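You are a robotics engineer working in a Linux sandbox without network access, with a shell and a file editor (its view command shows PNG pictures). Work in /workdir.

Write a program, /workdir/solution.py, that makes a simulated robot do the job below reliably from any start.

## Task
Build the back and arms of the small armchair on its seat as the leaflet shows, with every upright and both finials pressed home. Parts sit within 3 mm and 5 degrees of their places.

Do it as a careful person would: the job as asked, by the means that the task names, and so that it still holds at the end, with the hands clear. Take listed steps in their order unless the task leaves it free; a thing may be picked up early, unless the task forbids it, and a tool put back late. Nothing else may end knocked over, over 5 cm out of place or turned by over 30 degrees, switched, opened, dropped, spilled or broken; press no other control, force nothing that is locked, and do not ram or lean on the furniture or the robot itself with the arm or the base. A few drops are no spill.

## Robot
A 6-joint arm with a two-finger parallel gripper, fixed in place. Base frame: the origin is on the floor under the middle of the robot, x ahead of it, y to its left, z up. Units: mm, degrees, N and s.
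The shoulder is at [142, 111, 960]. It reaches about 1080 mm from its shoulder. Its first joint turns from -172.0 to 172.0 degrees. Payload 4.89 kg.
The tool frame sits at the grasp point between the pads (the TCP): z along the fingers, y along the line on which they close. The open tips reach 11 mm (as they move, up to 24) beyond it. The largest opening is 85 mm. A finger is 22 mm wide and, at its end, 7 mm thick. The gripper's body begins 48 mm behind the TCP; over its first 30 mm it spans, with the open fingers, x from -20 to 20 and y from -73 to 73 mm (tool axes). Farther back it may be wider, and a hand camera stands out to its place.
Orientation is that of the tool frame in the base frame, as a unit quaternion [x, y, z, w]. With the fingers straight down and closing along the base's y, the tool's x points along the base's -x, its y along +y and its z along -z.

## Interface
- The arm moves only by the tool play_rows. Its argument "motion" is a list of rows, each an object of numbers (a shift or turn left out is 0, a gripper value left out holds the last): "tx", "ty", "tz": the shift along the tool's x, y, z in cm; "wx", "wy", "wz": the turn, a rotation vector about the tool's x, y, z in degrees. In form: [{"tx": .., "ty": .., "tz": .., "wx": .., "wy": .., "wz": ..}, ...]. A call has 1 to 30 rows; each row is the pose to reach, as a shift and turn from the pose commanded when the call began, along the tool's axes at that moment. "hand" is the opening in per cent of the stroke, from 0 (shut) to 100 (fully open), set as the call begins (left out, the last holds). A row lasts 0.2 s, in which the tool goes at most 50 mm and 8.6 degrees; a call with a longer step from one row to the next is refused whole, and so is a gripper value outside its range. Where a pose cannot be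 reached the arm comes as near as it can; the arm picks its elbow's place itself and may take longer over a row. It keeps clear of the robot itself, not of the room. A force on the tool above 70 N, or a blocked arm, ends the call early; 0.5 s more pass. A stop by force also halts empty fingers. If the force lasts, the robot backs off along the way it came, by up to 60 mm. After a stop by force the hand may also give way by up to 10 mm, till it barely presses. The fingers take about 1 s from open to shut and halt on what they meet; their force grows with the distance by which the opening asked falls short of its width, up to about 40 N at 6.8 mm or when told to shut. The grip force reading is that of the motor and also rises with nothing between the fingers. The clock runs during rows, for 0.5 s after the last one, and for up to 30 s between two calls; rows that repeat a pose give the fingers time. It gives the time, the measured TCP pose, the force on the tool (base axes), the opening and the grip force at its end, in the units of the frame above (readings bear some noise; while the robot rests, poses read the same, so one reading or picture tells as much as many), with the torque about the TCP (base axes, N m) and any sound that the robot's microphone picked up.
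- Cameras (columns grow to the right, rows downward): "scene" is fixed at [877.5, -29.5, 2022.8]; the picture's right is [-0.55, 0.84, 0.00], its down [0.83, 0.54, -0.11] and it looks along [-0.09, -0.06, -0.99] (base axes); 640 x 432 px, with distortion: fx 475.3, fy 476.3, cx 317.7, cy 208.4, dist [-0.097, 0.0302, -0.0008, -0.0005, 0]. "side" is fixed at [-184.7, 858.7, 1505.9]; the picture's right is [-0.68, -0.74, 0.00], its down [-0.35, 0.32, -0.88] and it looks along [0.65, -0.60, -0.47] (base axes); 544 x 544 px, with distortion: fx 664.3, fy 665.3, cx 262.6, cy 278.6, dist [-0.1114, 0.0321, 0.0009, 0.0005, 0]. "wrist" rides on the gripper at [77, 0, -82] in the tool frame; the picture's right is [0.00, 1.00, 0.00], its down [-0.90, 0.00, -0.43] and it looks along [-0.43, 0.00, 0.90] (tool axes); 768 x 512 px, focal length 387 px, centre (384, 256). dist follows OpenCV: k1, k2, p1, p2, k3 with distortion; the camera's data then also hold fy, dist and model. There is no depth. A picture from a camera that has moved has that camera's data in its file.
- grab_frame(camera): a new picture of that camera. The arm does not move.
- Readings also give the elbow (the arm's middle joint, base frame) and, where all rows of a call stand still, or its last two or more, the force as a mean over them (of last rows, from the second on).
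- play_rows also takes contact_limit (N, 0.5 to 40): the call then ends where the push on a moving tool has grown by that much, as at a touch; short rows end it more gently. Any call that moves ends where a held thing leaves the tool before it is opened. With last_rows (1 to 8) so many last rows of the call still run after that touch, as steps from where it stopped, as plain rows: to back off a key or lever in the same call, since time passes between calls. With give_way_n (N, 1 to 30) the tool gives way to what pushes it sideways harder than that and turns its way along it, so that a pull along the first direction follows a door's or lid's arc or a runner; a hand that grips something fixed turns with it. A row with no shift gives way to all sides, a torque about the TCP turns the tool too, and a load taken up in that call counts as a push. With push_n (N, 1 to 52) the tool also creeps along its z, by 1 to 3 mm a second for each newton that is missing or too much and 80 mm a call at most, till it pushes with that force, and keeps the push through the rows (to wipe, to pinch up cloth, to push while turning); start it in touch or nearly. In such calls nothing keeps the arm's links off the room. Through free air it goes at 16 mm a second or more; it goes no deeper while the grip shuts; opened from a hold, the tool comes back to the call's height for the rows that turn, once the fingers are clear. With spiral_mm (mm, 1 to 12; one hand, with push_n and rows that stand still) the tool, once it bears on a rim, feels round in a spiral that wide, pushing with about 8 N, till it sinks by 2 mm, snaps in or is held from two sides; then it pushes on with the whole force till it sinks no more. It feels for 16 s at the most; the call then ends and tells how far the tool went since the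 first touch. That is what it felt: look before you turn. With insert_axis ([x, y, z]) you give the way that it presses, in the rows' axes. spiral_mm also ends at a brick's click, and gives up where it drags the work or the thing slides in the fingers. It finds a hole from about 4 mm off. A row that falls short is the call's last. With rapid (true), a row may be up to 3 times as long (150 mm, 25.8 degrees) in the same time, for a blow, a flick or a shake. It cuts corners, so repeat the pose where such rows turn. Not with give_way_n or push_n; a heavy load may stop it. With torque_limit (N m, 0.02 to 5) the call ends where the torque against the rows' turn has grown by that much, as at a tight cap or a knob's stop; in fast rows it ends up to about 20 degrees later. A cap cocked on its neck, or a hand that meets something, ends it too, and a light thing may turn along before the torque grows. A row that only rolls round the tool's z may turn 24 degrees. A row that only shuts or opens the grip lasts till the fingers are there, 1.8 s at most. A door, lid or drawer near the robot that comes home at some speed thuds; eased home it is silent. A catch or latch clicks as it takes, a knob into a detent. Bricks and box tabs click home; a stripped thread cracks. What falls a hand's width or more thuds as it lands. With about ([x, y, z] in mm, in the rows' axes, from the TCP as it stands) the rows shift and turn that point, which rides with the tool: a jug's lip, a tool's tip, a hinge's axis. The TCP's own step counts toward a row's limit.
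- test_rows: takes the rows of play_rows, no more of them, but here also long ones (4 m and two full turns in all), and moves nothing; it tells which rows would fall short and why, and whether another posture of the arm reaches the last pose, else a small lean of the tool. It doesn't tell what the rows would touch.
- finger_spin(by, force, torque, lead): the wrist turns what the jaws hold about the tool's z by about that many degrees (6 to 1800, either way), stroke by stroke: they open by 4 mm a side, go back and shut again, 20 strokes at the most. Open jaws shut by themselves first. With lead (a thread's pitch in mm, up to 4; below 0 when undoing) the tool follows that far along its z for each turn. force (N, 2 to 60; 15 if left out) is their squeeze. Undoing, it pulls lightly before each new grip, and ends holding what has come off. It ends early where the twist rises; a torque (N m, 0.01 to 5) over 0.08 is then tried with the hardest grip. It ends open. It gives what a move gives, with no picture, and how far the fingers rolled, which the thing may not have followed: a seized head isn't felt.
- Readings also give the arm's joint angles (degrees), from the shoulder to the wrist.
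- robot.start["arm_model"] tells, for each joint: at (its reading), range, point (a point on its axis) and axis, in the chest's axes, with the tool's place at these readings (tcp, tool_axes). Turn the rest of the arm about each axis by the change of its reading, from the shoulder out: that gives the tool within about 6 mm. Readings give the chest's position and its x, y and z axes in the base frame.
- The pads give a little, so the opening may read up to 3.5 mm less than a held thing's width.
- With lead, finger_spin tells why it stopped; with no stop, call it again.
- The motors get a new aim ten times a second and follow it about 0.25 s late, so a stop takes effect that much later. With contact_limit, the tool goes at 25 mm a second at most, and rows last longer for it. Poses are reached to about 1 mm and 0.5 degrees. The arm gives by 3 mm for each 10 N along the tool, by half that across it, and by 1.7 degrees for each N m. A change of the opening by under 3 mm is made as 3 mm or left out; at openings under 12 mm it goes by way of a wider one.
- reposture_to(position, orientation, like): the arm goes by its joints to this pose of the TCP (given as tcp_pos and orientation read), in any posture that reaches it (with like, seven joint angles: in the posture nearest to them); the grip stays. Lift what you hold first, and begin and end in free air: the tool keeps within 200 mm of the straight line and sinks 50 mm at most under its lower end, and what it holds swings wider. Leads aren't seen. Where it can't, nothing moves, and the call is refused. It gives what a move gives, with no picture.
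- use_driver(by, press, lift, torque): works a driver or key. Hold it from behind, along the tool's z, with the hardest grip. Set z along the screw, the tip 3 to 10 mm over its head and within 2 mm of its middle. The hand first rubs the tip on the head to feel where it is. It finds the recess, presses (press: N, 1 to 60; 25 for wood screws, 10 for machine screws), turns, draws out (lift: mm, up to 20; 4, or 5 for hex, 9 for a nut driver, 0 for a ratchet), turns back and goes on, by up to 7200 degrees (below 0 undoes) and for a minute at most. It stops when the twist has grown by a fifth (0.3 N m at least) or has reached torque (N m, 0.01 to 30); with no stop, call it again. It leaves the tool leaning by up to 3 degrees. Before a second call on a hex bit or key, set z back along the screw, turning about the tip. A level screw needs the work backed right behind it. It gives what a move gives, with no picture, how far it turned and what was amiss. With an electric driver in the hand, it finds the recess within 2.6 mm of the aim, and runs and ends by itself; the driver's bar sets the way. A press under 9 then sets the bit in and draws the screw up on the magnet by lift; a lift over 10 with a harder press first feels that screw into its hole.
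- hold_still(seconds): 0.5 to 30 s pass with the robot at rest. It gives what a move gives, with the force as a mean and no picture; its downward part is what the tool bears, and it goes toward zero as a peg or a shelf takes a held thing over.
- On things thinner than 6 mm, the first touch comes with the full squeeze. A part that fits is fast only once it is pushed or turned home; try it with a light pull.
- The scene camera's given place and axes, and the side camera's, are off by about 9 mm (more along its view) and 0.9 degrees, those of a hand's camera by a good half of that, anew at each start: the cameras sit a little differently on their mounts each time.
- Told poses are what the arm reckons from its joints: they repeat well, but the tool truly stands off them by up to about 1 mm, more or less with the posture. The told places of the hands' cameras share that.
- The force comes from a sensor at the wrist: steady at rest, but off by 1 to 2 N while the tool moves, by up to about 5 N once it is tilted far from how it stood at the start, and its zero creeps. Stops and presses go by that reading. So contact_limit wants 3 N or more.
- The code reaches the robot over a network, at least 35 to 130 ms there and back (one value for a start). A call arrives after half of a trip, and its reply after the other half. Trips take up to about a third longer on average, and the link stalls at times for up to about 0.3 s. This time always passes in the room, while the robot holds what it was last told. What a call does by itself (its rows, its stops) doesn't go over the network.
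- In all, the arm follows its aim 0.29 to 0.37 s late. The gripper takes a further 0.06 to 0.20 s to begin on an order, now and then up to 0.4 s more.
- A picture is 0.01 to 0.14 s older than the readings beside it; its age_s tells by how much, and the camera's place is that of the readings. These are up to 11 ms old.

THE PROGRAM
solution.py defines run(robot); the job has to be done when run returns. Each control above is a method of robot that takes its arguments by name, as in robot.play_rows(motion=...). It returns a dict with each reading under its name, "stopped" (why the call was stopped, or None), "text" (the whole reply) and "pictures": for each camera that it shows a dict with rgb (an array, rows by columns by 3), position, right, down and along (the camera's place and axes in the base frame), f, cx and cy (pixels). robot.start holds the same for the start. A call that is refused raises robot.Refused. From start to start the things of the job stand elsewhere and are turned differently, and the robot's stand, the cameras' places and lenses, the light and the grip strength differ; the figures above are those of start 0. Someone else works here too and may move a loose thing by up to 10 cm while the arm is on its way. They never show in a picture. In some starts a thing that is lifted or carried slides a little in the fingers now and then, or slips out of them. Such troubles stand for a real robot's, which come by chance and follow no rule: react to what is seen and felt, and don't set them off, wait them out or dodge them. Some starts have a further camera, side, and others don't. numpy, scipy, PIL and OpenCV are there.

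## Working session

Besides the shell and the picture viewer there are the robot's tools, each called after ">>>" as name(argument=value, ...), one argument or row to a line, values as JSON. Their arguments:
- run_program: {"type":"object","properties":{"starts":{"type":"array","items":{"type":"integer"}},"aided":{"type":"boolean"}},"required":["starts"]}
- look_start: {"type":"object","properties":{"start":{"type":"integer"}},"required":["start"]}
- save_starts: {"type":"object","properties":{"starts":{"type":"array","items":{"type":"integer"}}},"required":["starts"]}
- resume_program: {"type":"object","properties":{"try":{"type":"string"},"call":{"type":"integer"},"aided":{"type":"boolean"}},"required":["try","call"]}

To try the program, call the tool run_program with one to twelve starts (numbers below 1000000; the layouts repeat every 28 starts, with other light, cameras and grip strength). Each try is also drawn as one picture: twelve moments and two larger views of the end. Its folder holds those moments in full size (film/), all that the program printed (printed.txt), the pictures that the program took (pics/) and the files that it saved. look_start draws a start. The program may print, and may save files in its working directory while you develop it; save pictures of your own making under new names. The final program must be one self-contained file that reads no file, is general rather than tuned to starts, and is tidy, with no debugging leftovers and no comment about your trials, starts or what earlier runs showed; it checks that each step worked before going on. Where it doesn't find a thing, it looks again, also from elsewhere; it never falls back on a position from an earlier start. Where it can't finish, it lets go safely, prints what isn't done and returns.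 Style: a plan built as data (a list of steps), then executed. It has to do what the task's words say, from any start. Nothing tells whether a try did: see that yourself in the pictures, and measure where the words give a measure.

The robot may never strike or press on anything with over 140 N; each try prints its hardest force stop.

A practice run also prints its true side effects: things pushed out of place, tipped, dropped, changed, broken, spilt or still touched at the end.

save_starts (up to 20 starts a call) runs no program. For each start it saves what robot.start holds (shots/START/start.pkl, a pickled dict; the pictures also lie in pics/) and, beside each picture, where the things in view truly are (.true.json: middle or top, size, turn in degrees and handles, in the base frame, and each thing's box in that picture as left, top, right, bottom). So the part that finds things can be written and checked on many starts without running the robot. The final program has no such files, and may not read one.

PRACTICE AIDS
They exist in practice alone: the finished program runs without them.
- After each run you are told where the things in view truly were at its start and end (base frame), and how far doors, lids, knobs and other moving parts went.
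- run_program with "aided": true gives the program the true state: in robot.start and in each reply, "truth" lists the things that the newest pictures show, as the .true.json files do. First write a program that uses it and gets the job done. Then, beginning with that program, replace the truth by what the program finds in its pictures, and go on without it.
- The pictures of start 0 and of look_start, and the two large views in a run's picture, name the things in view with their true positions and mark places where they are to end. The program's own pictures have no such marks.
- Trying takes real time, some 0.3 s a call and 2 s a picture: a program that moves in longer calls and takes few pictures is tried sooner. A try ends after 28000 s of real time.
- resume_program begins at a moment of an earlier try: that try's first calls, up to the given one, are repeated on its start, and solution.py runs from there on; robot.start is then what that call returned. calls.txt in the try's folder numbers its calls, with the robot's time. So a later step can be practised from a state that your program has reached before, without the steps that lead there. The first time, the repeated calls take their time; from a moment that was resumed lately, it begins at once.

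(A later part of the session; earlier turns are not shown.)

```bash
cd /workdir; cat /tmp/bash_jobs.1000/60917ba595e6/stdout | tail -40; wc -l dev/p*.py; cat dev/p1_geometry.py dev/p2_vision.py
```

```text
5_start33:55  arm s t 1 | 0.95  0.7  0.5 t  1 | 0.91 -1.0  2.1 t  1 | 0.91 -1.7  2.4 t  1 | 0.91 -1.3  2.2 t  1
6_start57:28  back  t 1 | 0.80 -8.9  4.7 t  3 | 0.92 -3.4  2.4 t  1 | 0.94  0.7  0.4 t  0 | 0.99  1.5 -0.0 t  0
6_start57:29  back  t 2 | 0.86 -8.9  4.0 t  0 | 0.97 -1.5  1.3 t  2 | 0.99  1.3  0.1 t  2 | 0.99  2.0 -0.1 t  2
6_start57:42  short t 7 | 0.81 -6.9  0.3 t  1 | 0.96 -4.7  4.0 t  6 | 0.96  0.1  1.2 t  7 | 0.97 -2.6  2.8 t  6
6_start57:43  short t 6 | 0.89 -7.3  0.1 t  0 | 0.89 -3.5  0.1 t  3 | 0.97  0.5  1.2 t  7 | 0.97 -1.9  2.5 t  7
6_start57:44  short t 6 | 0.91 -5.4  0.4 t  1 | 0.92 -3.1  1.7 t  4 | 0.96  0.5  2.2 t  7 | 0.97 -0.3  2.8 t  7
6_start58:27  back  t 0 | 0.99 -0.5 -0.2 t  0 | 0.95 -0.2  0.1 t  0 | 0.96 -0.8  0.4 t  0 | 0.95 -0.5  0.3 t  0
6_start64:16  long  t12 | 1.00  4.9 -1.6 t 11 | 0.99  3.7 -0.9 t 11 | 0.99  3.3 -0.6 t 11 | 0.98  6.0 -2.1 t 10
6_start64:17  long  t 2 | 0.98  5.2 -0.3 t  0 | 0.98  3.6  0.7 t  0 | 0.98  2.8  1.0 t  0 | 0.98  3.3  0.8 t  0
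6_start73:24  long  t41 | 0.64  8.1 27.7 t  4 | 0.71 16.4 17.5 t 26 | 0.72  0.9  2.2 t 35 | 0.72 29.1 24.1 t 17
6_start73:25  long  t37 | 0.73  6.4 -1.5 t 27 | 0.89  1.5 -1.7 t 37 | 0.89  1.0 -1.2 t 38 | 0.71 30.9 33.2 t  8
6_start73:26  long  t37 | 0.92  5.0 -3.2 t 32 | 0.94  4.0 -2.8 t 33 | 0.92  2.8 -2.0 t 34 | 0.94  3.7 -2.6 t 34
6_start73:27  long  t37 | 0.91  5.1 -3.1 t 32 | 0.91  3.6 -2.5 t 34 | 0.92  3.7 -2.5 t 33 | 0.94  3.4 -2.3 t 34
6_start73:28  long  t37 | 0.94  5.1 -2.8 t 31 | 0.91  3.5 -2.4 t 34 | 0.91  3.4 -2.4 t 34 | 0.95  5.7 -3.7 t 32
6_start73:29  long  t37 | 0.95  5.1 -3.1 t 32 | 0.96  3.8 -2.4 t 33 | 0.96  3.1 -2.0 t 34 | 0.85 16.8  7.8 t 23
6_start73:30  long  t37 | 0.96  4.9 -3.0 t 32 | 0.94  3.7 -2.5 t 34 | 0.94  2.9 -1.9 t 35 | 0.95  3.4 -2.3 t 34
7_start71:9   long  t 5 | 0.74-13.1 10.7 t  2 | 0.94 -2.9  2.7 t  5 | 0.95  2.5  0.7 t  7 | 0.95 -0.2  1.7 t  6
7_start71:10  long  t 7 | 0.71-14.6  9.6 t  1 | 0.91 -5.2 -3.3 t  4 | 0.97  1.5 -0.4 t  8 | 0.98 -1.7  1.2 t  8
7_start71:11  long  t 9 | 0.99 -5.8  3.9 t  8 | 0.98 -3.5  3.4 t  9 | 0.99  2.1  1.2 t 10 | 0.98  0.4  1.8 t 10
7_start71:17  long  t 0 | 0.98  1.5 -0.6 t  0 | 0.98  4.0 -0.8 t  1 | 0.99  4.5 -1.0 t  2 | 0.99  7.2 -2.2 t  2
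7_start71:24  long  t 3 | 0.78-11.5  6.2 t  0 | 0.97 -2.7  3.0 t  3 | 0.96  3.0  0.5 t  5 | 0.96  3.3  0.3 t  5
7_start71:25  long  t 3 | 0.68-11.4  6.3 t  0 | 0.89 -3.1  3.0 t  3 | 0.96  1.6  1.0 t  4 | 0.93  2.6  0.4 t  4
7_start71:26  long  t 2 | 0.94 -6.0  3.7 t  1 | 0.96 -2.8  2.9 t  3 | 0.97  2.4  0.5 t  4 | 0.98  2.9  0.2 t  4
7_start73:9   long  t 2 | 0.96 -3.0  3.0 t  2 | 0.96 -1.8  1.5 t  2 | 0.96  0.5  0.6 t  1 | 0.96 -0.9  1.1 t  2
7_start73:16  long  t 1 | 0.90  0.3  1.3 t  1 | 0.90  0.8 -0.7 t  1 | 0.89  0.6 -0.5 t  1 | 0.93  6.8 -2.7 t  1
7_start76:9   long  t 1 | 0.97 -0.7 -0.2 t  1 | 0.96  0.3  1.0 t  0 | 0.96  1.8  0.1 t  0 | 0.96  4.3 -1.4 t  0
7_start76:16  long  t 6 | 0.84-15.8 -4.3 t  4 | 0.98 -3.4  2.8 t  7 | 0.98  3.0  0.1 t  8 | 0.98 -0.4  1.5 t  7
7_start76:17  long  t10 | 0.96-11.9  7.5 t  9 | 0.79 -9.4 -5.4 t  2 | 0.97  4.6 -0.4 t 11 | 0.97  5.0 -0.6 t 11
7_start76:18  long  t 1 | 0.96 -5.0  3.6 t  1 | 0.98 -1.1  2.2 t  2 | 0.98  3.9 -0.7 t  3 | 0.98  1.3  0.8 t  3
7_start76:23  long  t 1 | 0.98 -1.7  2.7 t  2 | 0.98  1.0  1.0 t  2 | 0.98  3.3 -0.3 t  3 | 0.98  1.8  0.6 t  2
7_start76:30  long  t 7 | 0.81-16.6 -8.7 t  6 | 0.91 -6.4  5.3 t  8 | 0.96  2.7 -0.5 t  9 | 0.97  0.4  0.4 t  8
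7_start76:31  long  t13 | 0.76-13.6-10.5 t  0 | 0.97 -1.7  2.7 t 14 | 0.98  5.2  0.1 t 15 | 0.99  5.4 -0.2 t 15
7_start76:32  long  t12 | 0.97 -7.1  2.9 t 12 | 0.99 -2.6  2.2 t 13 | 0.97  4.1 -0.4 t 15 | 0.99 -1.3  1.9 t 14
7_start76:42  back  t 1 | 0.90 -1.1 -2.4 t  1 | 0.95  2.6 -2.0 t  0 | 0.95  3.1 -2.0 t  1 | 0.95  2.7 -1.9 t  0
8_start59:14  long  t 0 | 0.97 -7.2  4.0 t  1 | 0.96 -2.0  2.6 t  1 | 0.96  4.0 -0.5 t  2 | 0.97  1.7  0.7 t  1
8_start59:15  long  t 1 | 0.96 -6.4  3.9 t  0 | 0.97 -0.6  1.3 t  1 | 0.97  3.4 -0.6 t  2 | 0.95  4.8 -1.3 t  3
8_start59:21  long  t 5 | 0.97  2.7 -0.5 t  3 | 0.96  1.2  0.4 t  4 | 0.96  0.6  0.6 t  4 | 0.98  5.8 -1.6 t  3
8_start72:33  long  t 0 | 0.79-12.0  1.7 t  6 | 0.88 -7.8  7.1 t  2 | 0.98  2.9  0.1 t  1 | 0.99  2.5  0.3 t  1
8_start72:34  long  t 6 | 0.75-12.4  0.1 t  0 | 0.94 -5.1  4.0 t  5 | 0.96  2.9  0.1 t  7 | 0.96  3.1 -0.1 t  7
8_start72:35  long  t 6 | 0.80-10.7 -1.8 t  0 | 0.92 -5.5  3.7 t  6 | 0.96  3.1 -0.2 t  8 | 0.96  3.2 -0.4 t  8
  275 dev/p1_geometry.py
  311 dev/p2_vision.py
  263 dev/p3_motion.py
  768 dev/p4_job.py
   16 dev/prof.py
   24 dev/prof2.py
 1657 total
"""Builds the back and arms of the small armchair on its seat, in the leaflet's order.

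The fixed camera finds things roughly; the wrist camera, calibrated on the seat's holes, finds them
exactly, both where they lie and in the fingers. Units: mm, degrees, N. Poses are 4x4 matrices.
"""
from contextlib import suppress
from dataclasses import dataclass, field
from functools import lru_cache
from itertools import cycle, product, takewhile

import cv2
import numpy as np
from scipy.ndimage import gaussian_filter1d, map_coordinates
from scipy.optimize import least_squares
from scipy.spatial.transform import Rotation


class Trouble(Exception):
    """A step did not work out, but may if tried again."""


class DeadEnd(Exception):
    """The job can't be taken further."""


# ---------------------------------------------------------------- frames

UP = np.array([0.0, 0.0, 1.0])
FINGERS_DOWN = np.diag([-1.0, 1.0, -1.0, 1.0])
inverse = np.linalg.inv
norm = np.linalg.norm


def frame(x=0.0, y=0.0, z=0.0, yaw=0.0, lean=0.0, roll=0.0):
    """A pose; a positive lean swings its downward axis toward its heading."""
    pose = np.eye(4)
    if yaw or lean or roll:
        pose[:3, :3] = Rotation.from_euler("ZYX", [yaw, -lean, roll], degrees=True).as_matrix()
    pose[:3, 3] = x, y, z
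    return pose


def coordinates(pose):
    """The arguments of frame() that give this pose."""
    yaw, pitch, roll = Rotation.from_matrix(pose[:3, :3]).as_euler("ZYX", degrees=True)
    return np.array([*pose[:3, 3], yaw, -pitch, roll])


def nudge(step):
    """The pose of a shift and a rotation vector."""
    pose = np.eye(4)
    pose[:3, :3] = Rotation.from_rotvec(step[3:], degrees=True).as_matrix()
    pose[:3, 3] = step[:3]
    return pose


def difference(a, b):
    """The shift and rotation vector that lead from pose a to pose b, in a's axes."""
    step = inverse(a) @ b
    return np.r_[step[:3, 3], Rotation.from_matrix(step[:3, :3]).as_rotvec(degrees=True)]


def moved(pose, points):
    return np.asarray(points, float) @ pose[:3, :3].T + pose[:3, 3]


def raised(pose, height):
    return frame(z=height) @ pose


def unit(vectors):
    return vectors / norm(vectors, axis=-1, keepdims=True)


def wrapped(angle):
    return (angle + 180) % 360 - 180


def arc(x, y, radius, first=0, last=360, count=12):
    angles = np.radians(np.linspace(first, last, count, endpoint=last - first < 360))
    return np.c_[x + radius * np.cos(angles), y + radius * np.sin(angles)]


def at_height(outline, z):
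    return np.c_[outline, np.broadcast_to(z, len(outline))]


def mirrored(half):
    return np.vstack([half, half[::-1] * [1, -1]])


def rectangle(x, y, length, width):
    return np.array([[1, 1], [-1, 1], [-1, -1], [1, -1]]) * [length / 2, width / 2] + [x, y]


# ---------------------------------------------------------------- the kit

class Board:
    """A flat part: an anticlockwise outline, raised from z = 0 to its height.

    Here and for a turning, `flat` is its pose when it lies on a level plane, with its middle over the origin.
    """

    def __init__(self, name, outline, height, bevel=0.0, convex_pieces=None):
        self.name, self.height, self.bevel = name, height, bevel
        self.pieces = [self.solid(piece, height) for piece in convex_pieces or [outline]]
        sides = np.roll(outline, -1, axis=0) - outline
        lengths = norm(sides, axis=1)
        marks = np.arange(1.0, lengths.sum(), 3.0)
        index = np.searchsorted(np.cumsum(lengths), marks)
        back = (np.cumsum(lengths)[index] - marks)[:, None]
        along = unit(sides[index])
        self.rim = outline[index] + sides[index] - back * along
        self.outward = at_height(along[:, ::-1] * [1, -1], 0)
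        self.points = at_height(self.rim, 0)
        self.centre = np.r_[self.rim.mean(axis=0), height / 2]
        self.flat = frame(*-self.centre[:2])

    @staticmethod
    def solid(outline, height):
        return np.vstack([at_height(outline, 0), at_height(outline, height)])

    def silhouette(self, eye):
        """Points on the contour as seen from the eye, and their outward directions."""
        side_shows = np.sum((eye[:2] - self.rim) * self.outward[:, :2], axis=1) > 0
        return at_height(self.rim, np.where(side_shows, self.bevel, self.height - self.bevel)), self.outward


class Turning:
    """A turned part: (height, radius) pairs from its foot up, and the height it is held at."""

    def __init__(self, name, profile, held_at=60):
        self.name, self.held_at = name, held_at
        self.profile = np.array(profile, float)
        self.height = self.profile[-1, 0]
        rings = [at_height(arc(0, 0, radius), z) for z, radius in profile]
        self.pieces = [np.vstack(pair) for pair in zip(rings, rings[1:])]
        self.points = np.vstack(rings)
        self.centre = self.height / 2 * UP
        heights = np.arange(self.height)
        balance = np.average(heights, weights=self.radius(heights) ** 2) * UP
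        sides = [frame(lean=lean) @ frame(*-self.centre) for lean in np.arange(-96, -70, 0.25)]
        self.flat = min((raised(side, -moved(side, self.points)[:, 2].min()) for side in sides),
                        key=lambda side: moved(side, balance)[2])
        marks = np.arange(3, self.height - 3, min(2.0, self.height / 30))
        self.marks = marks[(np.abs(self.radius(marks + 6) - self.radius(marks - 2)) < 1.6) | (self.height < 50)]
        shoulders = [z for (below, inner), (z, outer) in zip(profile, profile[1:]) if z - below < 1 and outer > inner]
        self.ends = [(z, sign, np.vstack([at_height(arc(0, 0, self.radius(z - sign * step), count=72), z - sign * step)
                                          for step in (0, 0.8, 1.7, 3, 5, 8, 12)]))
                     for z, sign in [(0, -1), (self.height, 1)] + [(z, -1) for z in shoulders]]

    def radius(self, z):
        return np.interp(z, *self.profile.T)

    def silhouette(self, eye):
        """Points on the contour as seen from the eye, and their outward directions."""
        toward = unit(eye * [1, 1, 0])
        side = np.cross(UP, toward)
        radii, slopes = self.radius(self.marks), self.radius(self.marks + 0.5) - self.radius(self.marks - 0.5)
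        cosines = (radii + slopes * (eye[2] - self.marks)) / norm(eye[:2])
        marks, radii, slopes, cosines = (a[np.abs(cosines) < 0.8, None] for a in (self.marks, radii, slopes, cosines))
        spokes = [cosines * toward + sign * np.sqrt(1 - cosines ** 2) * side for sign in (-1, 1)]
        points = [radii * spoke + marks * UP for spoke in spokes]
        outward = [spoke - slopes * UP for spoke in spokes]
        for z, sign, skin in self.ends:
            sight = unit(z * UP - eye)
            fan = arc(0, 0, 1, -60, 60, 15) @ [sign * unit(UP - sight * sight[2]), side]
            seen = (skin - eye) / ((skin - eye) @ sight)[:, None]
            points.append(skin[np.argmax(seen @ fan.T, axis=0)])
            outward.append(fan)
        return np.vstack(points), np.vstack(outward)


def bow(y):
    """How far the chair's back curves out behind the line of its posts."""
    return 26 * (1 - (y / 120) ** 2)


def bowed(y, offset):
    return np.c_[bow(y) + offset, y]


def rail_outline(y):
    return np.vstack([bowed(y, 10.3), bowed(y, -10.3)[::-1]])


def tenon(radius, shoulder):
    return [(0, radius - 1.7), (1.7, radius), (HOLE_DEPTH, radius), (HOLE_DEPTH + 0.1, shoulder)]


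HOLE_DEPTH, CHAMFER = 16, 1.1
LONG_SPINDLE = Turning("long spindle", tenon(4.95, 6.6) + [(33, 6.6), (75, 7.5), (205, 4), (228, 4), (230, 2.5)])
BACK_POST = Turning("back post", tenon(6.95, 10.4) + [(23, 10.4), (28, 9.2), (48, 12), (63, 12.8), (106, 8.9), (113, 12.1),
                                                      (121, 12.1), (121.1, 8), (182, 8), (212, 6), (269, 6), (271, 5)])
SHORT_SPINDLE = Turning("short spindle", tenon(4.95, 6.6) + [(29, 6.6), (58, 7.5), (121, 6), (121.1, 4), (130, 4),
                                                             (132, 2.5)])
ARM_STUMP = Turning("arm stump", tenon(5.95, 9) + [(23, 9), (27, 8), (46, 10.6), (60, 11.1), (103, 8), (115, 9), (121, 9),
                                                   (121.1, 5), (130, 5), (132, 3.5)])
FINIAL = Turning("ball finial", [(0, 9.5), (6, 10.5), (6.5, 9.2), (11, 12), (17.6, 13.4), (24.8, 12.3), (30, 7.5)], 17)
CHAIR_ARM = Board("chair arm", mirrored(np.vstack([arc(1.6, 1.9, 14.5, 0, 89), arc(-176.8, 3, 17.5, 89, 180)])), 18, 1.5)
RAIL_STATIONS = np.linspace(-141.5, 141.5, 25)
CREST_RAIL = Board("crest rail", rail_outline(RAIL_STATIONS), 42, 1,
                   [rail_outline(RAIL_STATIONS[i:i + 3]) for i in range(0, 24, 2)])
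TALL_RACK = Board("tall rack", rectangle(0, 0, 220, 110), 36)
SHORT_RACK = Board("short rack", rectangle(0, 0, 170, 110), 36)
SEAT = Board("seat", mirrored(np.vstack([bowed(np.linspace(0.1, 120, 9), 26), arc(-2, 120, 29, 25, 90),
                                         arc(-174, 119, 30, 90, 180)])), 22)
SEAT.pieces += [Board.solid(cleat * [1, sign], 14) for sign in (-1, 1) for cleat in (
    rectangle(-26, 158, 44, 18), rectangle(-133, 158, 44, 18), rectangle(59, 43, 18, 44), rectangle(-213, 43, 18, 44))]
LEAFLET = Board("leaflet", rectangle(0, 0, 174, 420), 277)
LEAFLET.pieces = [at_height(rectangle(x, 0, 14.5, 420), 1.6 * (rectangle(x, 0, 14.5, 420)[:, 0] + 87))
                  for x in np.linspace(-80, 80, 12)]

# What each rack holds, as (shape, x, y, z) in the rack's frame.
STOCK = {
    TALL_RACK: [(LONG_SPINDLE, -84, 0, 8)] + [(shape, x, y, 8) for shape, x in (
        (LONG_SPINDLE, -28), (LONG_SPINDLE, 28), (BACK_POST, 84)) for y in (-28, 28)],
    SHORT_RACK: [(shape, x, y, z) for shape, x, z in (
        (FINIAL, -56, 36), (SHORT_SPINDLE, 0, 8), (ARM_STUMP, 56, 8)) for y in (-28, 28)],
}

# The seat's frame lies on the table midway between the posts, x toward the back.
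FOOT = SEAT.height - HOLE_DEPTH
SIDES = (-120, 120)
SPINDLE_ROW = (-76, -38, 0, 38, 76)
SEAT_HOLES = np.array([(bow(y), y, 5) for y in SPINDLE_ROW]
                      + [(x, y, radius) for x, radius in ((0, 7), (-83, 5), (-166, 6)) for y in SIDES])
POST_TOP = FOOT + BACK_POST.height
ARM_LEVEL = FOOT + 121
RAIL_LEVEL = FOOT + 216
FINIAL_LEVEL = POST_TOP - 12
TABLE_HEIGHT = 740
NOWHERE = frame(-3000)


@dataclass(eq=False)
class Thing:
    """Something on the table; its pose is relative to its carrier, if it has one."""
< truncated lines 287-334 >
...cture, last_row=None):
        self.told = np.eye(4)
        axes = np.array([picture["right"], picture["down"], picture["along"]], float).T
        self.told[:3, :3] = Rotation.from_matrix(axes).as_matrix()
        self.told[:3, 3] = picture["position"]
        self.pose = self.told
        self.focus = np.array([picture["f"], picture.get("fy", picture["f"])])
        self.centre = np.array([picture["cx"], picture["cy"]])
        self.distortion = picture.get("dist", np.zeros(5))
        self.rgb = np.asarray(picture["rgb"], np.float32)
        self.size = np.array([self.rgb.shape[1], last_row or self.rgb.shape[0]])

    @property
    def eye(self):
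        return self.pose[:3, 3]

    def project(self, points):
        local = (np.asarray(points) - self.eye) @ self.pose[:3, :3]
        x, y = np.moveaxis(local[..., :2] / np.maximum(local[..., 2:], 1), -1, 0)
        k1, k2, p1, p2, k3 = self.distortion
        r2 = np.minimum(x * x + y * y, 2)
        gain = 1 + r2 * (k1 + r2 * (k2 + r2 * k3))
        bent = np.stack([x * gain + 2 * p1 * x * y + p2 * (r2 + 2 * x * x),
                         y * gain + 2 * p2 * x * y + p1 * (r2 + 2 * y * y)], axis=-1)
        return bent * self.focus + self.centre

    def on_level(self, pixel, z):
        sight = self.pose[:3, :3] @ np.r_[(pixel - self.centre) / self.focus, 1]
        return self.eye + sight * (z - self.eye[2]) / sight[2]

    def shows(self, pixels, border=2):
        return np.all((pixels > border) & (pixels < self.size - border), axis=-1)

    @staticmethod
    def sample(image, pixels):
        return map_coordinates(image, [pixels[..., 1], pixels[..., 0]], order=1, mode="nearest")

    def tints(self):
        """Red over green and red over blue, counted from the table's own colour."""
        red, green, blue = np.moveaxis(cv2.GaussianBlur(self.rgb, (0, 0), 0.6) + 6, -1, 0)
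        tints = np.stack([(red - green) / (red + green), (red - blue) / (red + blue)], axis=-1)
        table = tints[tints[..., 0] < -0.09]
        return np.moveaxis(tints - (np.median(table, axis=0) if len(table) > 5000 else TABLE_TINT), -1, 0)

    def woodness(self):
        """1 on wood, -1 on anything else."""
        over_green, over_blue = self.tints()
        return np.clip(np.minimum((over_green - 0.14) / 0.04, (over_blue - 0.15) / 0.05), -1, 1)

    def greenness(self):
        """1 on the bare table, 0 on anything else."""
        over_green, over_blue = self.tints()
        return 1.0 * ((over_green < 0.055) & (np.abs(over_blue) < 0.1))

    def brightness(self):
        return cv2.GaussianBlur(self.rgb[..., 1:].mean(axis=2), (0, 0), 0.5)


class Chart:
    """A grid over a level plane."""

    def __init__(self, area, cell, z=0.0):
        self.corner, self.cell, self.z = np.array(area[:2], float), cell, z
        x, y = np.meshgrid(np.arange(area[0], area[2], cell), np.arange(area[1], area[3], cell))
        self.points = np.stack([x, y, np.full(x.shape, float(z))], axis=-1)
        self.shape = x.shape

    @classmethod
    def around(cls, point, span, cell, z=0.0):
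        half = cell * np.ceil(span / cell)
        return cls((*(point[:2] - half), *(point[:2] + half + cell / 2)), cell, z)

    def shift(self, pose):
        self.points, self.corner = moved(pose, self.points), self.corner + pose[:2, 3]

    def cells(self, points):
        """The rows and columns under the points."""
        cells = np.round((points[:, 1::-1] - self.corner[::-1]) / self.cell).astype(int)
        return tuple(np.clip(cells, 0, np.array(self.shape) - 1).T)

    def lay_out(self, view, image):
        """The image as it falls on the plane, and 0 where the view doesn't reach."""
        pixels = view.project(self.points)
        return (view.sample(image, pixels) * view.shows(pixels, 0)).astype(np.float32)

    def paint(self, image, points, value):
        hull = cv2.convexHull(np.round((points[:, :2] - self.corner) / self.cell * 16).astype(np.int32))
        cv2.fillConvexPoly(image, hull, float(value), shift=4)

    def shadow(self, pieces, pose, eye):
        """The cells that the pieces hide from the eye."""
        mask = np.zeros(self.shape, np.float32)
        for piece in pieces:
            sight = moved(pose, piece) - eye
            self.paint(mask, eye + sight * np.clip((self.z - eye[2]) / np.minimum(sight[:, 2:], -1), 0, 8), 1)
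        return mask

    def grown(self, image, margin):
        size = 2 * int(round(margin / self.cell)) + 1
        return cv2.dilate(image, cv2.getStructuringElement(cv2.MORPH_ELLIPSE, (size, size)))

    def best_match(self, image, stencils, allowed=1):
        """The (score, x, y, yaw) at which one of the stencils, keyed by yaw, fits best."""
        best = (-np.inf, 0, 0, 0)
        for yaw, stencil in stencils:
            scores = cv2.filter2D(image, -1, stencil, borderType=cv2.BORDER_CONSTANT) * allowed
            cell = np.unravel_index(np.argmax(scores), scores.shape)
            best = max(best, (float(scores[cell]), *self.points[cell][:2], float(yaw)))
        return best


def match_shape(chart, wood, pieces, yaws, eye, anchor=None, within=np.inf):
    """Finds pieces on a chart of woodness, as they would look at the anchor or right under the eye.

    Returns the share of them that fits, and their pose.
    """
    anchor = eye if anchor is None else anchor
    base = frame(*anchor[:2], chart.z)
    reach = max(norm(piece[:, :2], axis=1).max() for piece in pieces)
    height = max(piece[:, 2].max() for piece in pieces)
    slant = (norm(anchor[:2] - eye[:2]) + reach) * height / max(eye[2] - chart.z - height, 100)
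    patch = Chart.around(anchor, reach + slant + 25, chart.cell, chart.z)

    def inside(yaw):
        return patch.shadow(pieces, base @ frame(yaw=yaw), eye)

    def stencil(yaw):
        mask = inside(yaw)
        return mask - 0.5 * (patch.grown(mask, 16) - patch.grown(mask, 4))

    allowed = norm(chart.points[..., :2] - anchor[:2], axis=-1) < within
    score, x, y, yaw = chart.best_match(wood, ((yaw, stencil(yaw)) for yaw in yaws), allowed)
    return score / np.abs(stencil(yaw)).sum(), frame(x, y, chart.z, yaw)


def match_holes(view, near, z):
    """The seat's pose to a few mm, by the pattern of its dark holes."""
    chart = Chart.around(near, 330, 2.0, z + SEAT.height)
    light = chart.lay_out(view, view.brightness())
    ground = cv2.medianBlur(np.clip(light, 0, 255).astype(np.uint8), 15).astype(np.float32)
    on_wood = cv2.medianBlur((chart.lay_out(view, view.woodness()) > 0).astype(np.uint8), 15)
    dark = cv2.GaussianBlur(np.clip(1 - light / (ground + 1), 0, 0.6) * on_wood, (0, 0), 1.2)
    patch = Chart.around(np.zeros(2), 215, chart.cell)

    def stencil(yaw):
        mask = np.zeros(patch.shape, np.float32)
        for x, y, _ in moved(frame(yaw=yaw), SEAT_HOLES):
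            patch.paint(mask, arc(x, y, 2), 1)
        return mask / mask.sum()

    score, x, y, yaw = chart.best_match(dark, ((yaw, stencil(yaw)) for yaw in range(-180, 180, 2)))
    return frame(x, y, z, yaw) if score > 0.25 else None


def hole_centre(view, light, guess, radius, reach):
    """The pixel at the middle of a seat hole's mouth, or None where it doesn't show clearly near the guess."""
    patch = Chart.around(guess, reach + radius, 0.5, guess[2])
    if not view.shows(view.project(guess), 6):
        return None
    values = view.sample(light, view.project(patch.points))
    ground = np.percentile(values, 65)
    if values.min() > 0.6 * ground:
        return None
    blurred = cv2.GaussianBlur(np.minimum(values, 0.8 * ground), (0, 0), 5)
    blurred[norm(patch.points - guess, axis=-1) > reach] = ground
    centre = patch.points[np.unravel_index(blurred.argmin(), blurred.shape)].copy()
    spokes = at_height(arc(0, 0, 1, count=48), 0)
    radii = np.arange(radius + 4, radius - 3, -0.1)
    for _ in range(4):
        pixels = view.project(centre + spokes[:, None] * radii[:, None])
        values = view.sample(light, pixels)
        fall = -gaussian_filter1d(values, 2.5, axis=1, order=1)
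        past_rim = np.cumsum(values < 0.66 * np.median(values[:, :8], axis=1).clip(0.8 * ground)[:, None], axis=1) > 0
        steepest = np.argmax(past_rim[:, :-1] & (np.diff(fall, axis=1) <= 0), axis=1)
        rim = (centre + spokes * radii[steepest, None])[(steepest > 3) & view.shows(pixels[:, 20], 0), :2]
        if len(rim) < 28:
            return None
        circle = least_squares(lambda c: np.r_[norm(rim - c[:2], axis=1) - c[2], c[2] - radius], [*centre[:2], radius],
                               loss="soft_l1", f_scale=0.15)
        centre[:2] = circle.x[:2]
    clear = np.median(np.abs(circle.fun)) < 0.3 and abs(circle.x[2] - radius) < 0.7
    return view.project(centre) if clear else None


def calibrate(views, seat):
    """Fits the wrist camera's true mounting and the seat's pose to the holes in all views."""
    holes = at_height(SEAT_HOLES[:, :2], SEAT.height - CHAMFER)
    sightings = []
    for view in views:
        light = view.brightness()
        for hole, radius in zip(holes, SEAT_HOLES[:, 2]):
            pixel = hole_centre(view, light, moved(seat, hole), radius, 9)
            if pixel is not None:
                sightings.append((view, hole, pixel))
    if len(sightings) < 4 * len(views):
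        raise Trouble("the seat's holes don't show clearly")

    def misfit(x):
        pose = seat @ frame(*x[6:])
        for view in views:
            view.pose = view.told @ nudge(x[:6])
        errors = [view.project(moved(pose, hole)) - pixel for view, hole, pixel in sightings]
        return np.r_[np.ravel(errors), x[:3] / 10, x[3:6], (pose[2, 3] - TABLE_HEIGHT) / 2]

    fit = least_squares(misfit, np.zeros(10), loss="soft_l1", f_scale=0.5)
    return nudge(fit.x[:6]), seat @ frame(*fit.x[6:]), np.median(np.abs(misfit(fit.x)))


def find_edges(view, pixels, normals, span, on_green):
    """How far along each normal the clearest edge lies, and whether there is one."""
    steps = np.arange(-span - 2, span + 2.01, 0.25)
    lines = pixels[:, None] + normals[:, None] * steps[:, None]
    colours = np.stack([view.sample(view.rgb[..., c], lines) for c in range(3)], axis=-1)
    slopes = 4 * gaussian_filter1d(colours, 3, axis=1, order=1)
    strength = slopes[..., 1] - slopes[..., 0] if on_green else norm(slopes, axis=-1) / 2
    peaks = (strength >= np.roll(strength, 1, axis=1)) & (strength > np.roll(strength, -1, axis=1))
    peaks &= np.abs(steps) <= span
    best = np.argmax(peaks * np.sqrt(np.maximum(strength, 0)) * np.exp(-0.5 * (steps / span) ** 2), axis=1)
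    rows = np.arange(len(best))
    before, peak, after = (strength[rows, np.clip(best + k, 0, len(steps) - 1)] for k in (-1, 0, 1))
    offsets = steps[best] + 0.125 * (after - before) / np.maximum(2 * peak - before - after, 1e-6)
    return offsets, peaks[rows, best] & (peak > 1.5)


def fit_contour(view, shape, pose, spread, span, on_green=False, about=np.eye(4), above=-np.inf):
    """Refines a pose by the shape's contour; returns it and the share of the contour that fits.

    spread: the expected error of each shift and turn of the frame `about`; span: the search in pixels;
    above: the height in the shape's frame below which it is hidden.
    """
    x = np.zeros(7)  # the last unknown is how far blur pushes all edges outward

    def posed(x):
        return pose @ about @ nudge(x[:6] * spread) @ inverse(about)

    for search in (span, span, max(span / 2, 2), max(span / 4, 2), 2):
        eye = moved(inverse(posed(x)), view.eye)
        points, outward = shape.silhouette(eye)
        pixels, along, away = (view.project(moved(posed(x), points + 0.1 * step))
                               for step in (0, unit(np.cross(outward, points - eye)), outward))
        normals = unit(along - pixels)[:, ::-1] * [1, -1]
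        normals *= np.sign(np.sum(normals * (away - pixels), axis=1))[:, None]
        offsets, clear = find_edges(view, pixels, normals, search, on_green)
        shown = view.shows(pixels, 4) & (points[:, 2] > above)
        points, normals, edges = (a[shown & clear] for a in (points, normals, pixels + normals * offsets[:, None]))

        def misfit(x):
            return np.sum((view.project(moved(posed(x), points)) - edges) * normals, axis=1) + 0.5 * x[6]

        for _ in range(5):
            errors = misfit(x)
            slopes = np.stack([(misfit(x + 1e-3 * axis) - errors) / 1e-3 for axis in np.eye(7)], axis=1)
            weighted = slopes.T / (1 + (errors / (search / 4)) ** 2) / search
            x = x - np.linalg.solve(weighted @ slopes + np.eye(7), weighted @ errors + x)
    return posed(x), np.sum(np.abs(misfit(x)) < 1.2) / max(shown.sum(), 20)


def post_top(view, place, guesses):
    """The share of a post's top that fits, sought at some offsets from its place, and that top's middle."""
    foot = place - BACK_POST.height * UP
    fits = [fit_contour(view, BACK_POST, frame(*foot + guess), [2, 2, 0, 0, 0, 0], 10, above=BACK_POST.height - 12)
            for guess in guesses]
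    pose, share = max(fits, key=lambda fit: fit[1])
    return share, moved(pose, BACK_POST.height * UP)


def table_top(view):
    """A chart of the table's area, and the cells of it that the table covers."""
    chart = Chart(TABLE_AREA, 4.0, TABLE_HEIGHT)
    green = (chart.lay_out(view, view.greenness()) > 0.5).astype(np.uint8)
    _, labels, stats, _ = cv2.connectedComponentsWithStats(cv2.morphologyEx(green, cv2.MORPH_OPEN, np.ones((7, 7))))
    areas = stats[:, cv2.CC_STAT_AREA]
    if len(areas) < 2:
        raise Trouble("the table isn't to be seen")
    top = np.zeros(chart.shape, np.float32)
    chart.paint(top, chart.points[(labels > 0) & (areas[labels] > areas[1:].max() / 5)], 1)
    return chart, top


class Survey:
    """Where a picture shows wood on the table."""

    def __init__(self, view, chart, top):
        self.view, self.chart = view, chart
        wood = chart.lay_out(view, view.woodness())
        self.wood = np.where(chart.grown(top, 30) > 0, wood, -1)
        self.paper = top * np.where((chart.lay_out(view, view.greenness()) > 0.5) | (wood > 0), -1, 1).astype(np.float32)

    def discount(self, thing):
        """Leaves a known thing out of later searches."""
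        known = self.chart.grown(self.chart.shadow(thing.pieces(), thing.place, self.view.eye), 6) > 0
        self.wood[known] = np.minimum(self.wood[known], 0)

    def find(self, thing):
        """The pose of the best match and the share of it that fits."""
        image = self.paper if thing.shape is LEAFLET else self.wood
        own, laden = ([moved(thing.rest, piece) for piece in pieces] for pieces in (thing.shape.pieces, thing.pieces()))
        _, pose = match_shape(self.chart, image, own, range(0, 360, 6), self.view.eye)
        yaws = coordinates(pose)[3] + np.add.outer([0, 180], np.arange(-12, 13, 2)).ravel()
        share, pose = match_shape(self.chart, image, laden, yaws, self.view.eye, pose[:3, 3], 200)
        return pose @ thing.rest, share
```

```bash
cd /workdir; sed -n 226,275p dev/p1_geometry.py; sed -n 1,12p dev/p2_vision.py; cat dev/p3_motion.py
```

```text
SEAT_HOLES = np.array([(bow(y), y, 5) for y in SPINDLE_ROW]
                      + [(x, y, radius) for x, radius in ((0, 7), (-83, 5), (-166, 6)) for y in SIDES])
POST_TOP = FOOT + BACK_POST.height
ARM_LEVEL = FOOT + 121
RAIL_LEVEL = FOOT + 216
FINIAL_LEVEL = POST_TOP - 12
TABLE_HEIGHT = 740
NOWHERE = frame(-3000)


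@dataclass(eq=False)
class Thing:
    """Something on the table; its pose is relative to its carrier, if it has one."""
    shape: object
    pose: np.ndarray = field(default_factory=lambda: NOWHERE)
    carrier: object = None
    load: list = field(default_factory=list)

    @property
    def place(self):
        return self.pose if self.carrier is None else self.carrier.place @ self.pose

    @property
    def lying(self):
        return self.place[2, 2] < 0.7

    @property
    def rest(self):
        """Its pose on a level plane, with its middle over the origin."""
        return np.eye(4) if isinstance(self.shape, Turning) and not self.lying else self.shape.flat

    def put(self, pose, carrier=None):
        if self.carrier is not None:
            self.carrier.load.remove(self)
        self.pose, self.carrier = pose, carrier
        if carrier is not None:
            carrier.load.append(self)

    def pieces(self):
        """Its convex pieces and those of its load, in its own frame."""
        return self.shape.pieces + [moved(part.pose, piece) for part in self.load for piece in part.pieces()]


def stocked_rack(shape):
    rack = Thing(shape)
    for part, x, y, z in STOCK[shape]:
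        Thing(part).put(frame(x, y, z), rack)
    return rack


# ---------------------------------------------------------------- seeing

TABLE_AREA = (480, -900, 1220, 760)
TABLE_TINT = (-0.16, -0.07)
FINGER_ROW = 288


class View:
    """A picture with its camera; rows from `last_row` on are hidden by the fingers."""

    def __init__(self, picture, last_row=None):
        self.told = np.eye(4)
# ---------------------------------------------------------------- moving

BASE_AXIS = np.array([60.0, 0.0, 960.0])
ARM_LENGTH, WRIST_OFFSET, WRIST_LINK, TOOL_LENGTH = 817.0, 134.0, 99.7, 241.7
CAMERA = np.array([77.0, 0.0, -82.0])
SIGHT = unit(np.array([-0.16, 0.0, 1.0]))
STROKE = 85.0
CLEARANCE = 24


def tool_pose(point, yaw, lean):
    """The fingers at a point, leaning toward a heading, with the camera behind them."""
    return frame(*point, yaw, lean) @ FINGERS_DOWN


def backed(pose, distance):
    return pose @ frame(z=-distance)


def displaced(pose, ahead, left=0.0):
    """A tool pose shifted level, along its heading and across it."""
    return frame(*moved(frame(yaw=coordinates(pose @ FINGERS_DOWN)[3]), (ahead, left, 0))) @ pose


def bearing(point):
    return np.degrees(np.arctan2(point[1] - BASE_AXIS[1], point[0] - BASE_AXIS[0]))


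def viewing_pose(target, yaw, lean, distance):
    """The tool pose that has the target in the middle of the picture's free part."""
    return tool_pose(target, yaw, lean) @ frame(*-(CAMERA + distance * SIGHT))


def in_sight(pose, points):
    """Whether the wrist camera shows all points clear of the fingers from this tool pose."""
    x, y, z = (moved(inverse(pose), points) - CAMERA).T
    return np.all((x < 0.09 * z) & (x > -0.52 * z) & (np.abs(y) < 0.85 * z))


def posture(pose):
    """The arm at this tool pose: spare reach, first joint, wrist bend, last joint, wrist housings."""
    axis = pose[:3, 2]
    wrist = pose[:3, 3] - TOOL_LENGTH * axis - BASE_AXIS
    swing = np.arctan2(wrist[1], wrist[0]) - np.arcsin(min(WRIST_OFFSET / norm(wrist[:2]), 1))
    left = np.array([-np.sin(swing), np.cos(swing), 0])
    out = unit(np.cross(axis, left))
    housings = wrist - WRIST_LINK * out - np.outer([0, 0.5, 1], WRIST_OFFSET * left)
    roll = -np.degrees(np.arctan2(-out @ pose[:3, 1], -out @ pose[:3, 0]))
    return (ARM_LENGTH - norm(housings[2]), np.degrees(swing), np.degrees(np.arccos(left @ axis)), roll,
            np.vstack([housings, wrist - WRIST_LINK / 2 * out, wrist]) + BASE_AXIS)


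def reachable(pose, spare=5):
    slack, _, bend, roll, _ = posture(pose)
    return spare < slack < 600 and 22 < bend < 158 and abs(roll) < 164


def block(low, high):
    axes = [np.linspace(a, b, int(np.ceil((b - a) / 9)) + 1) for a, b in zip(low, high)]
    return np.stack(np.meshgrid(*axes), axis=-1).reshape(-1, 3)


def tip_reach(gap):
    """How far the finger tips stand out beyond the TCP."""
    return 24 - 13 * (gap / STROKE) ** 2


@lru_cache(maxsize=None)
def hand_points(gap):
    """Points all over the gripper and its camera, in the tool frame."""
    tip, half = tip_reach(gap), gap / 2
    stations = np.array([(tip, 11, half + 7.5), (tip - 20, 11, half + 8), (tip - 36, 12, half + 16),
                         (tip - 46, 14, half + 31), (tip - 57, 19, half + 35),
                         (-58 - gap / 4, 19, 62 + gap / 8), (-98, 19, 62 + gap / 8)])
    levels = np.arange(tip, -98, -4)
    depths, widths = (np.interp(-levels, -stations[:, 0], column) for column in stations.T[1:])
    finger = np.vstack([block((-depth, half, z), (depth, width, z)) for z, depth, width in zip(levels, depths, widths)])
    body = np.vstack([at_height(arc(0, 0, 40, count=20), z) for z in range(-95, -250, -12)])
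    return np.vstack([finger, finger * [1, -1, 1], body,
                      block((-56, -18, -125), (-32, 18, -76)), block((40, -14, -122), (98, 14, -80))])


class Relief:
    """The height of everything on the table, for keeping the hand clear."""

    def __init__(self, table, things):
        self.chart = Chart(TABLE_AREA, 3.0)
        self.table = table
        self.heights = np.full(self.chart.shape, table, np.float32)
        pieces = [moved(thing.place, piece) for thing in things for piece in thing.shape.pieces]
        for piece in sorted(pieces, key=lambda piece: piece[:, 2].max()):
            self.chart.paint(self.heights, piece, piece[:, 2].max())
        self.widened = {}

    def room(self, points, margin):
        """The least height of the points over anything within the margin around them."""
        if margin not in self.widened:
            self.widened[margin] = self.chart.grown(self.heights, margin)
        return (points[:, 2] - self.widened[margin][self.chart.cells(points)]).min()

    def allows(self, pose, points, margin, over=None, spare=5):
        """Whether the arm reaches this pose with these points of the tool frame and its wrist clear."""
        return (reachable(pose, spare) and self.room(posture(pose)[4], 70) > 70
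                and self.room(moved(pose, points), margin) > (margin if over is None else over))

    def leeway(self, poses, points):
        """The widest margin that the hand has at all these poses, or 0."""
        fitting = takewhile(lambda margin: all(self.allows(pose, points, margin, 2) for pose in poses), (3, 6, 9, 12))
        return max(fitting, default=0)


def hand_coordinates(pose):
    """Coordinates of a tool pose, with the yaw counted the way the last joint can turn to it."""
    values = coordinates(pose @ FINGERS_DOWN)
    _, swing, _, roll, _ = posture(pose)
    values[3] = swing - roll + wrapped(values[3] - swing + roll)
    return values


def between(a, b, step, turn, eased=False):
    """Tool poses on the line between two sets of hand coordinates."""
    count = max(norm(b[:3] - a[:3]) / step, np.abs(b[3:] - a[3:]).sum() / turn)
    count = int(count * (1.6 if eased else 1)) + 1 + eased
    shares = np.arange(1, count + 1) / count
    if eased:
        shares = (1 - np.cos(np.pi * shares)) / 2
    return [frame(*(a + share * (b - a))) @ FINGERS_DOWN for share in shares]


def route(start, goal, relief, points):
    """Corners of a free way, or None: straight, or else up, drawn in toward the base as need be, and down."""
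    a, b = hand_coordinates(start), hand_coordinates(goal)
    known = {}

    def free(first, last, margin=CLEARANCE):
        key = (*first, *last, margin)
        if key not in known:
            known[key] = all(relief.allows(pose, points, margin, spare=1) for pose in between(first, last, 9, 3))
        return known[key]

    def ways_out(end, height):
        for pull in (0, 60, 120, 200, 280):
            top = end - np.r_[pull * unit(end[:2] - BASE_AXIS[:2]), min(end[2] - height, 0), 0, 0, 0]
            for share in (1, 0.5, 0) if pull else (1,):
                corner = np.r_[end[:2], end[2] + share * (top[2] - end[2]), end[3:]]
                if free(top, top) and free(end, corner, 2) and free(corner, top, 2):
                    yield pull, [corner, top]
                    break

    if free(a, b):
        return [a, b]
    for height in relief.table + np.arange(90, 500, 25):
        pairs = [(pull_a + pull_b, [a, *out, *back[::-1], b])
                 for pull_a, out in ways_out(a, height) for pull_b, back in ways_out(b, height)]
        for _, corners in sorted(pairs, key=lambda pair: pair[0]):
            if free(corners[2], corners[3]):
                return corners
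    return None


class Hand:
    """The gripper, moved relative to its measured pose."""

    def __init__(self, robot):
        self.robot, self.reading = robot, robot.start
        self.heard = ""
        self.load = []
        self.free_force = np.zeros(3)

    @property
    def place(self):
        pose = frame(*self.reading["tcp_pos"])
        pose[:3, :3] = Rotation.from_quat(self.reading["orientation"]).as_matrix()
        return pose

    @property
    def gap(self):
        return self.reading["finger_gap"]

    @property
    def force(self):
        return np.array(self.reading.get("mean force", self.reading["contact_force"]))

    @property
    def push(self):
        return self.force - self.free_force

    def tare(self):
        """Takes the present force as that of free air, and listens afresh."""
        self.free_force, self.heard = self.force, ""

    def play(self, steps, **options):
        """Plays shifts and turns in the tool's axes; returns whether they ran to their end."""
        names = ("tx", "ty", "tz", "wx", "wy", "wz")
        rows = [dict(zip(names, map(float, step / [10, 10, 10, 1, 1, 1]))) for step in np.array(steps)]
        try:
            self.reading = self.robot.play_rows(motion=rows, **options)
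        except self.robot.Refused as refusal:
            raise Trouble(f"a move was refused ({refusal})") from refusal
        self.heard += str(self.reading.get("heard", ""))
        return not self.reading["stopped"]

    def glide(self, goal, step=40, **options):
        """Moves straight through free air."""
        poses = between(hand_coordinates(self.place), hand_coordinates(goal), step, 7, eased=True)
        for first in range(0, len(poses), 28):
            steps = [difference(self.place, pose) for pose in poses[first:first + 28]]
            if not self.play(steps + steps[-1:] * 2, **options):
                raise Trouble(f"the hand was {self.reading['stopped']}")
        if norm(self.place[:3, 3] - goal[:3, 3]) > 12:
            raise Trouble("the hand fell short of its goal")

    def settle(self, goal):
        """Glides gently to the goal and trims off what error is left."""
        for _ in range(3):
            self.glide(goal, 12, contact_limit=8)
            error = difference(self.place, goal)
            if norm(error[:3]) < 0.7 and norm(error[3:]) < 0.3:
                return

    def shift(self, way, step, limit=None):
        """Moves by a vector in base axes; returns False where the push against it grew by the limit."""
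        count = int(norm(way) / step) + 1
        local = np.r_[way @ self.place[:3, :3], 0, 0, 0] / count
        before = self.force
        for done in range(0, count, 27):
            steps = [local * (k + 1) for k in range(min(27, count - done))]
            if not self.play(steps + steps[-1:] * 3, **({"contact_limit": limit} if limit else {})):
                return False
            if limit and (before - self.force) @ unit(way) > limit - 1:
                return False
        return True

    def lift(self, height):
        """Moves up; returns False where something holds the hand down or the load leaves it."""
        level = self.place[2, 3] + height
        for _ in range(8):
            if self.shift((level - self.place[2, 3]) * UP, 3, limit=6):
                return True
            if self.push[2] < -5 or "left the tool" in str(self.reading["stopped"]):
                break
        return False

    def press(self, most):
        """Pushes down ever harder until a joint snaps or the fingers slide; returns whether it snapped."""
        pushes = [0, 0]
        for _ in range(14):
            pushes.append(self.push[2])
            if "snap" in self.heard or pushes[-1] > most or 10 < pushes[-1] < pushes[-3] + 1:
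                break
            self.shift(-2.5 * UP, 1)
        self.relax()
        return "snap" in self.heard

    def relax(self):
        """Gives way until the force is back at its value in free air."""
        for _ in range(4):
            if norm(self.push) < 3.5:
                return
            self.shift(self.push * [0.2, 0.2, 0.4], 3)

    def set_gap(self, gap):
        self.play(np.zeros((7, 6)), hand=float(min(100, 100 * gap / STROKE)))
```

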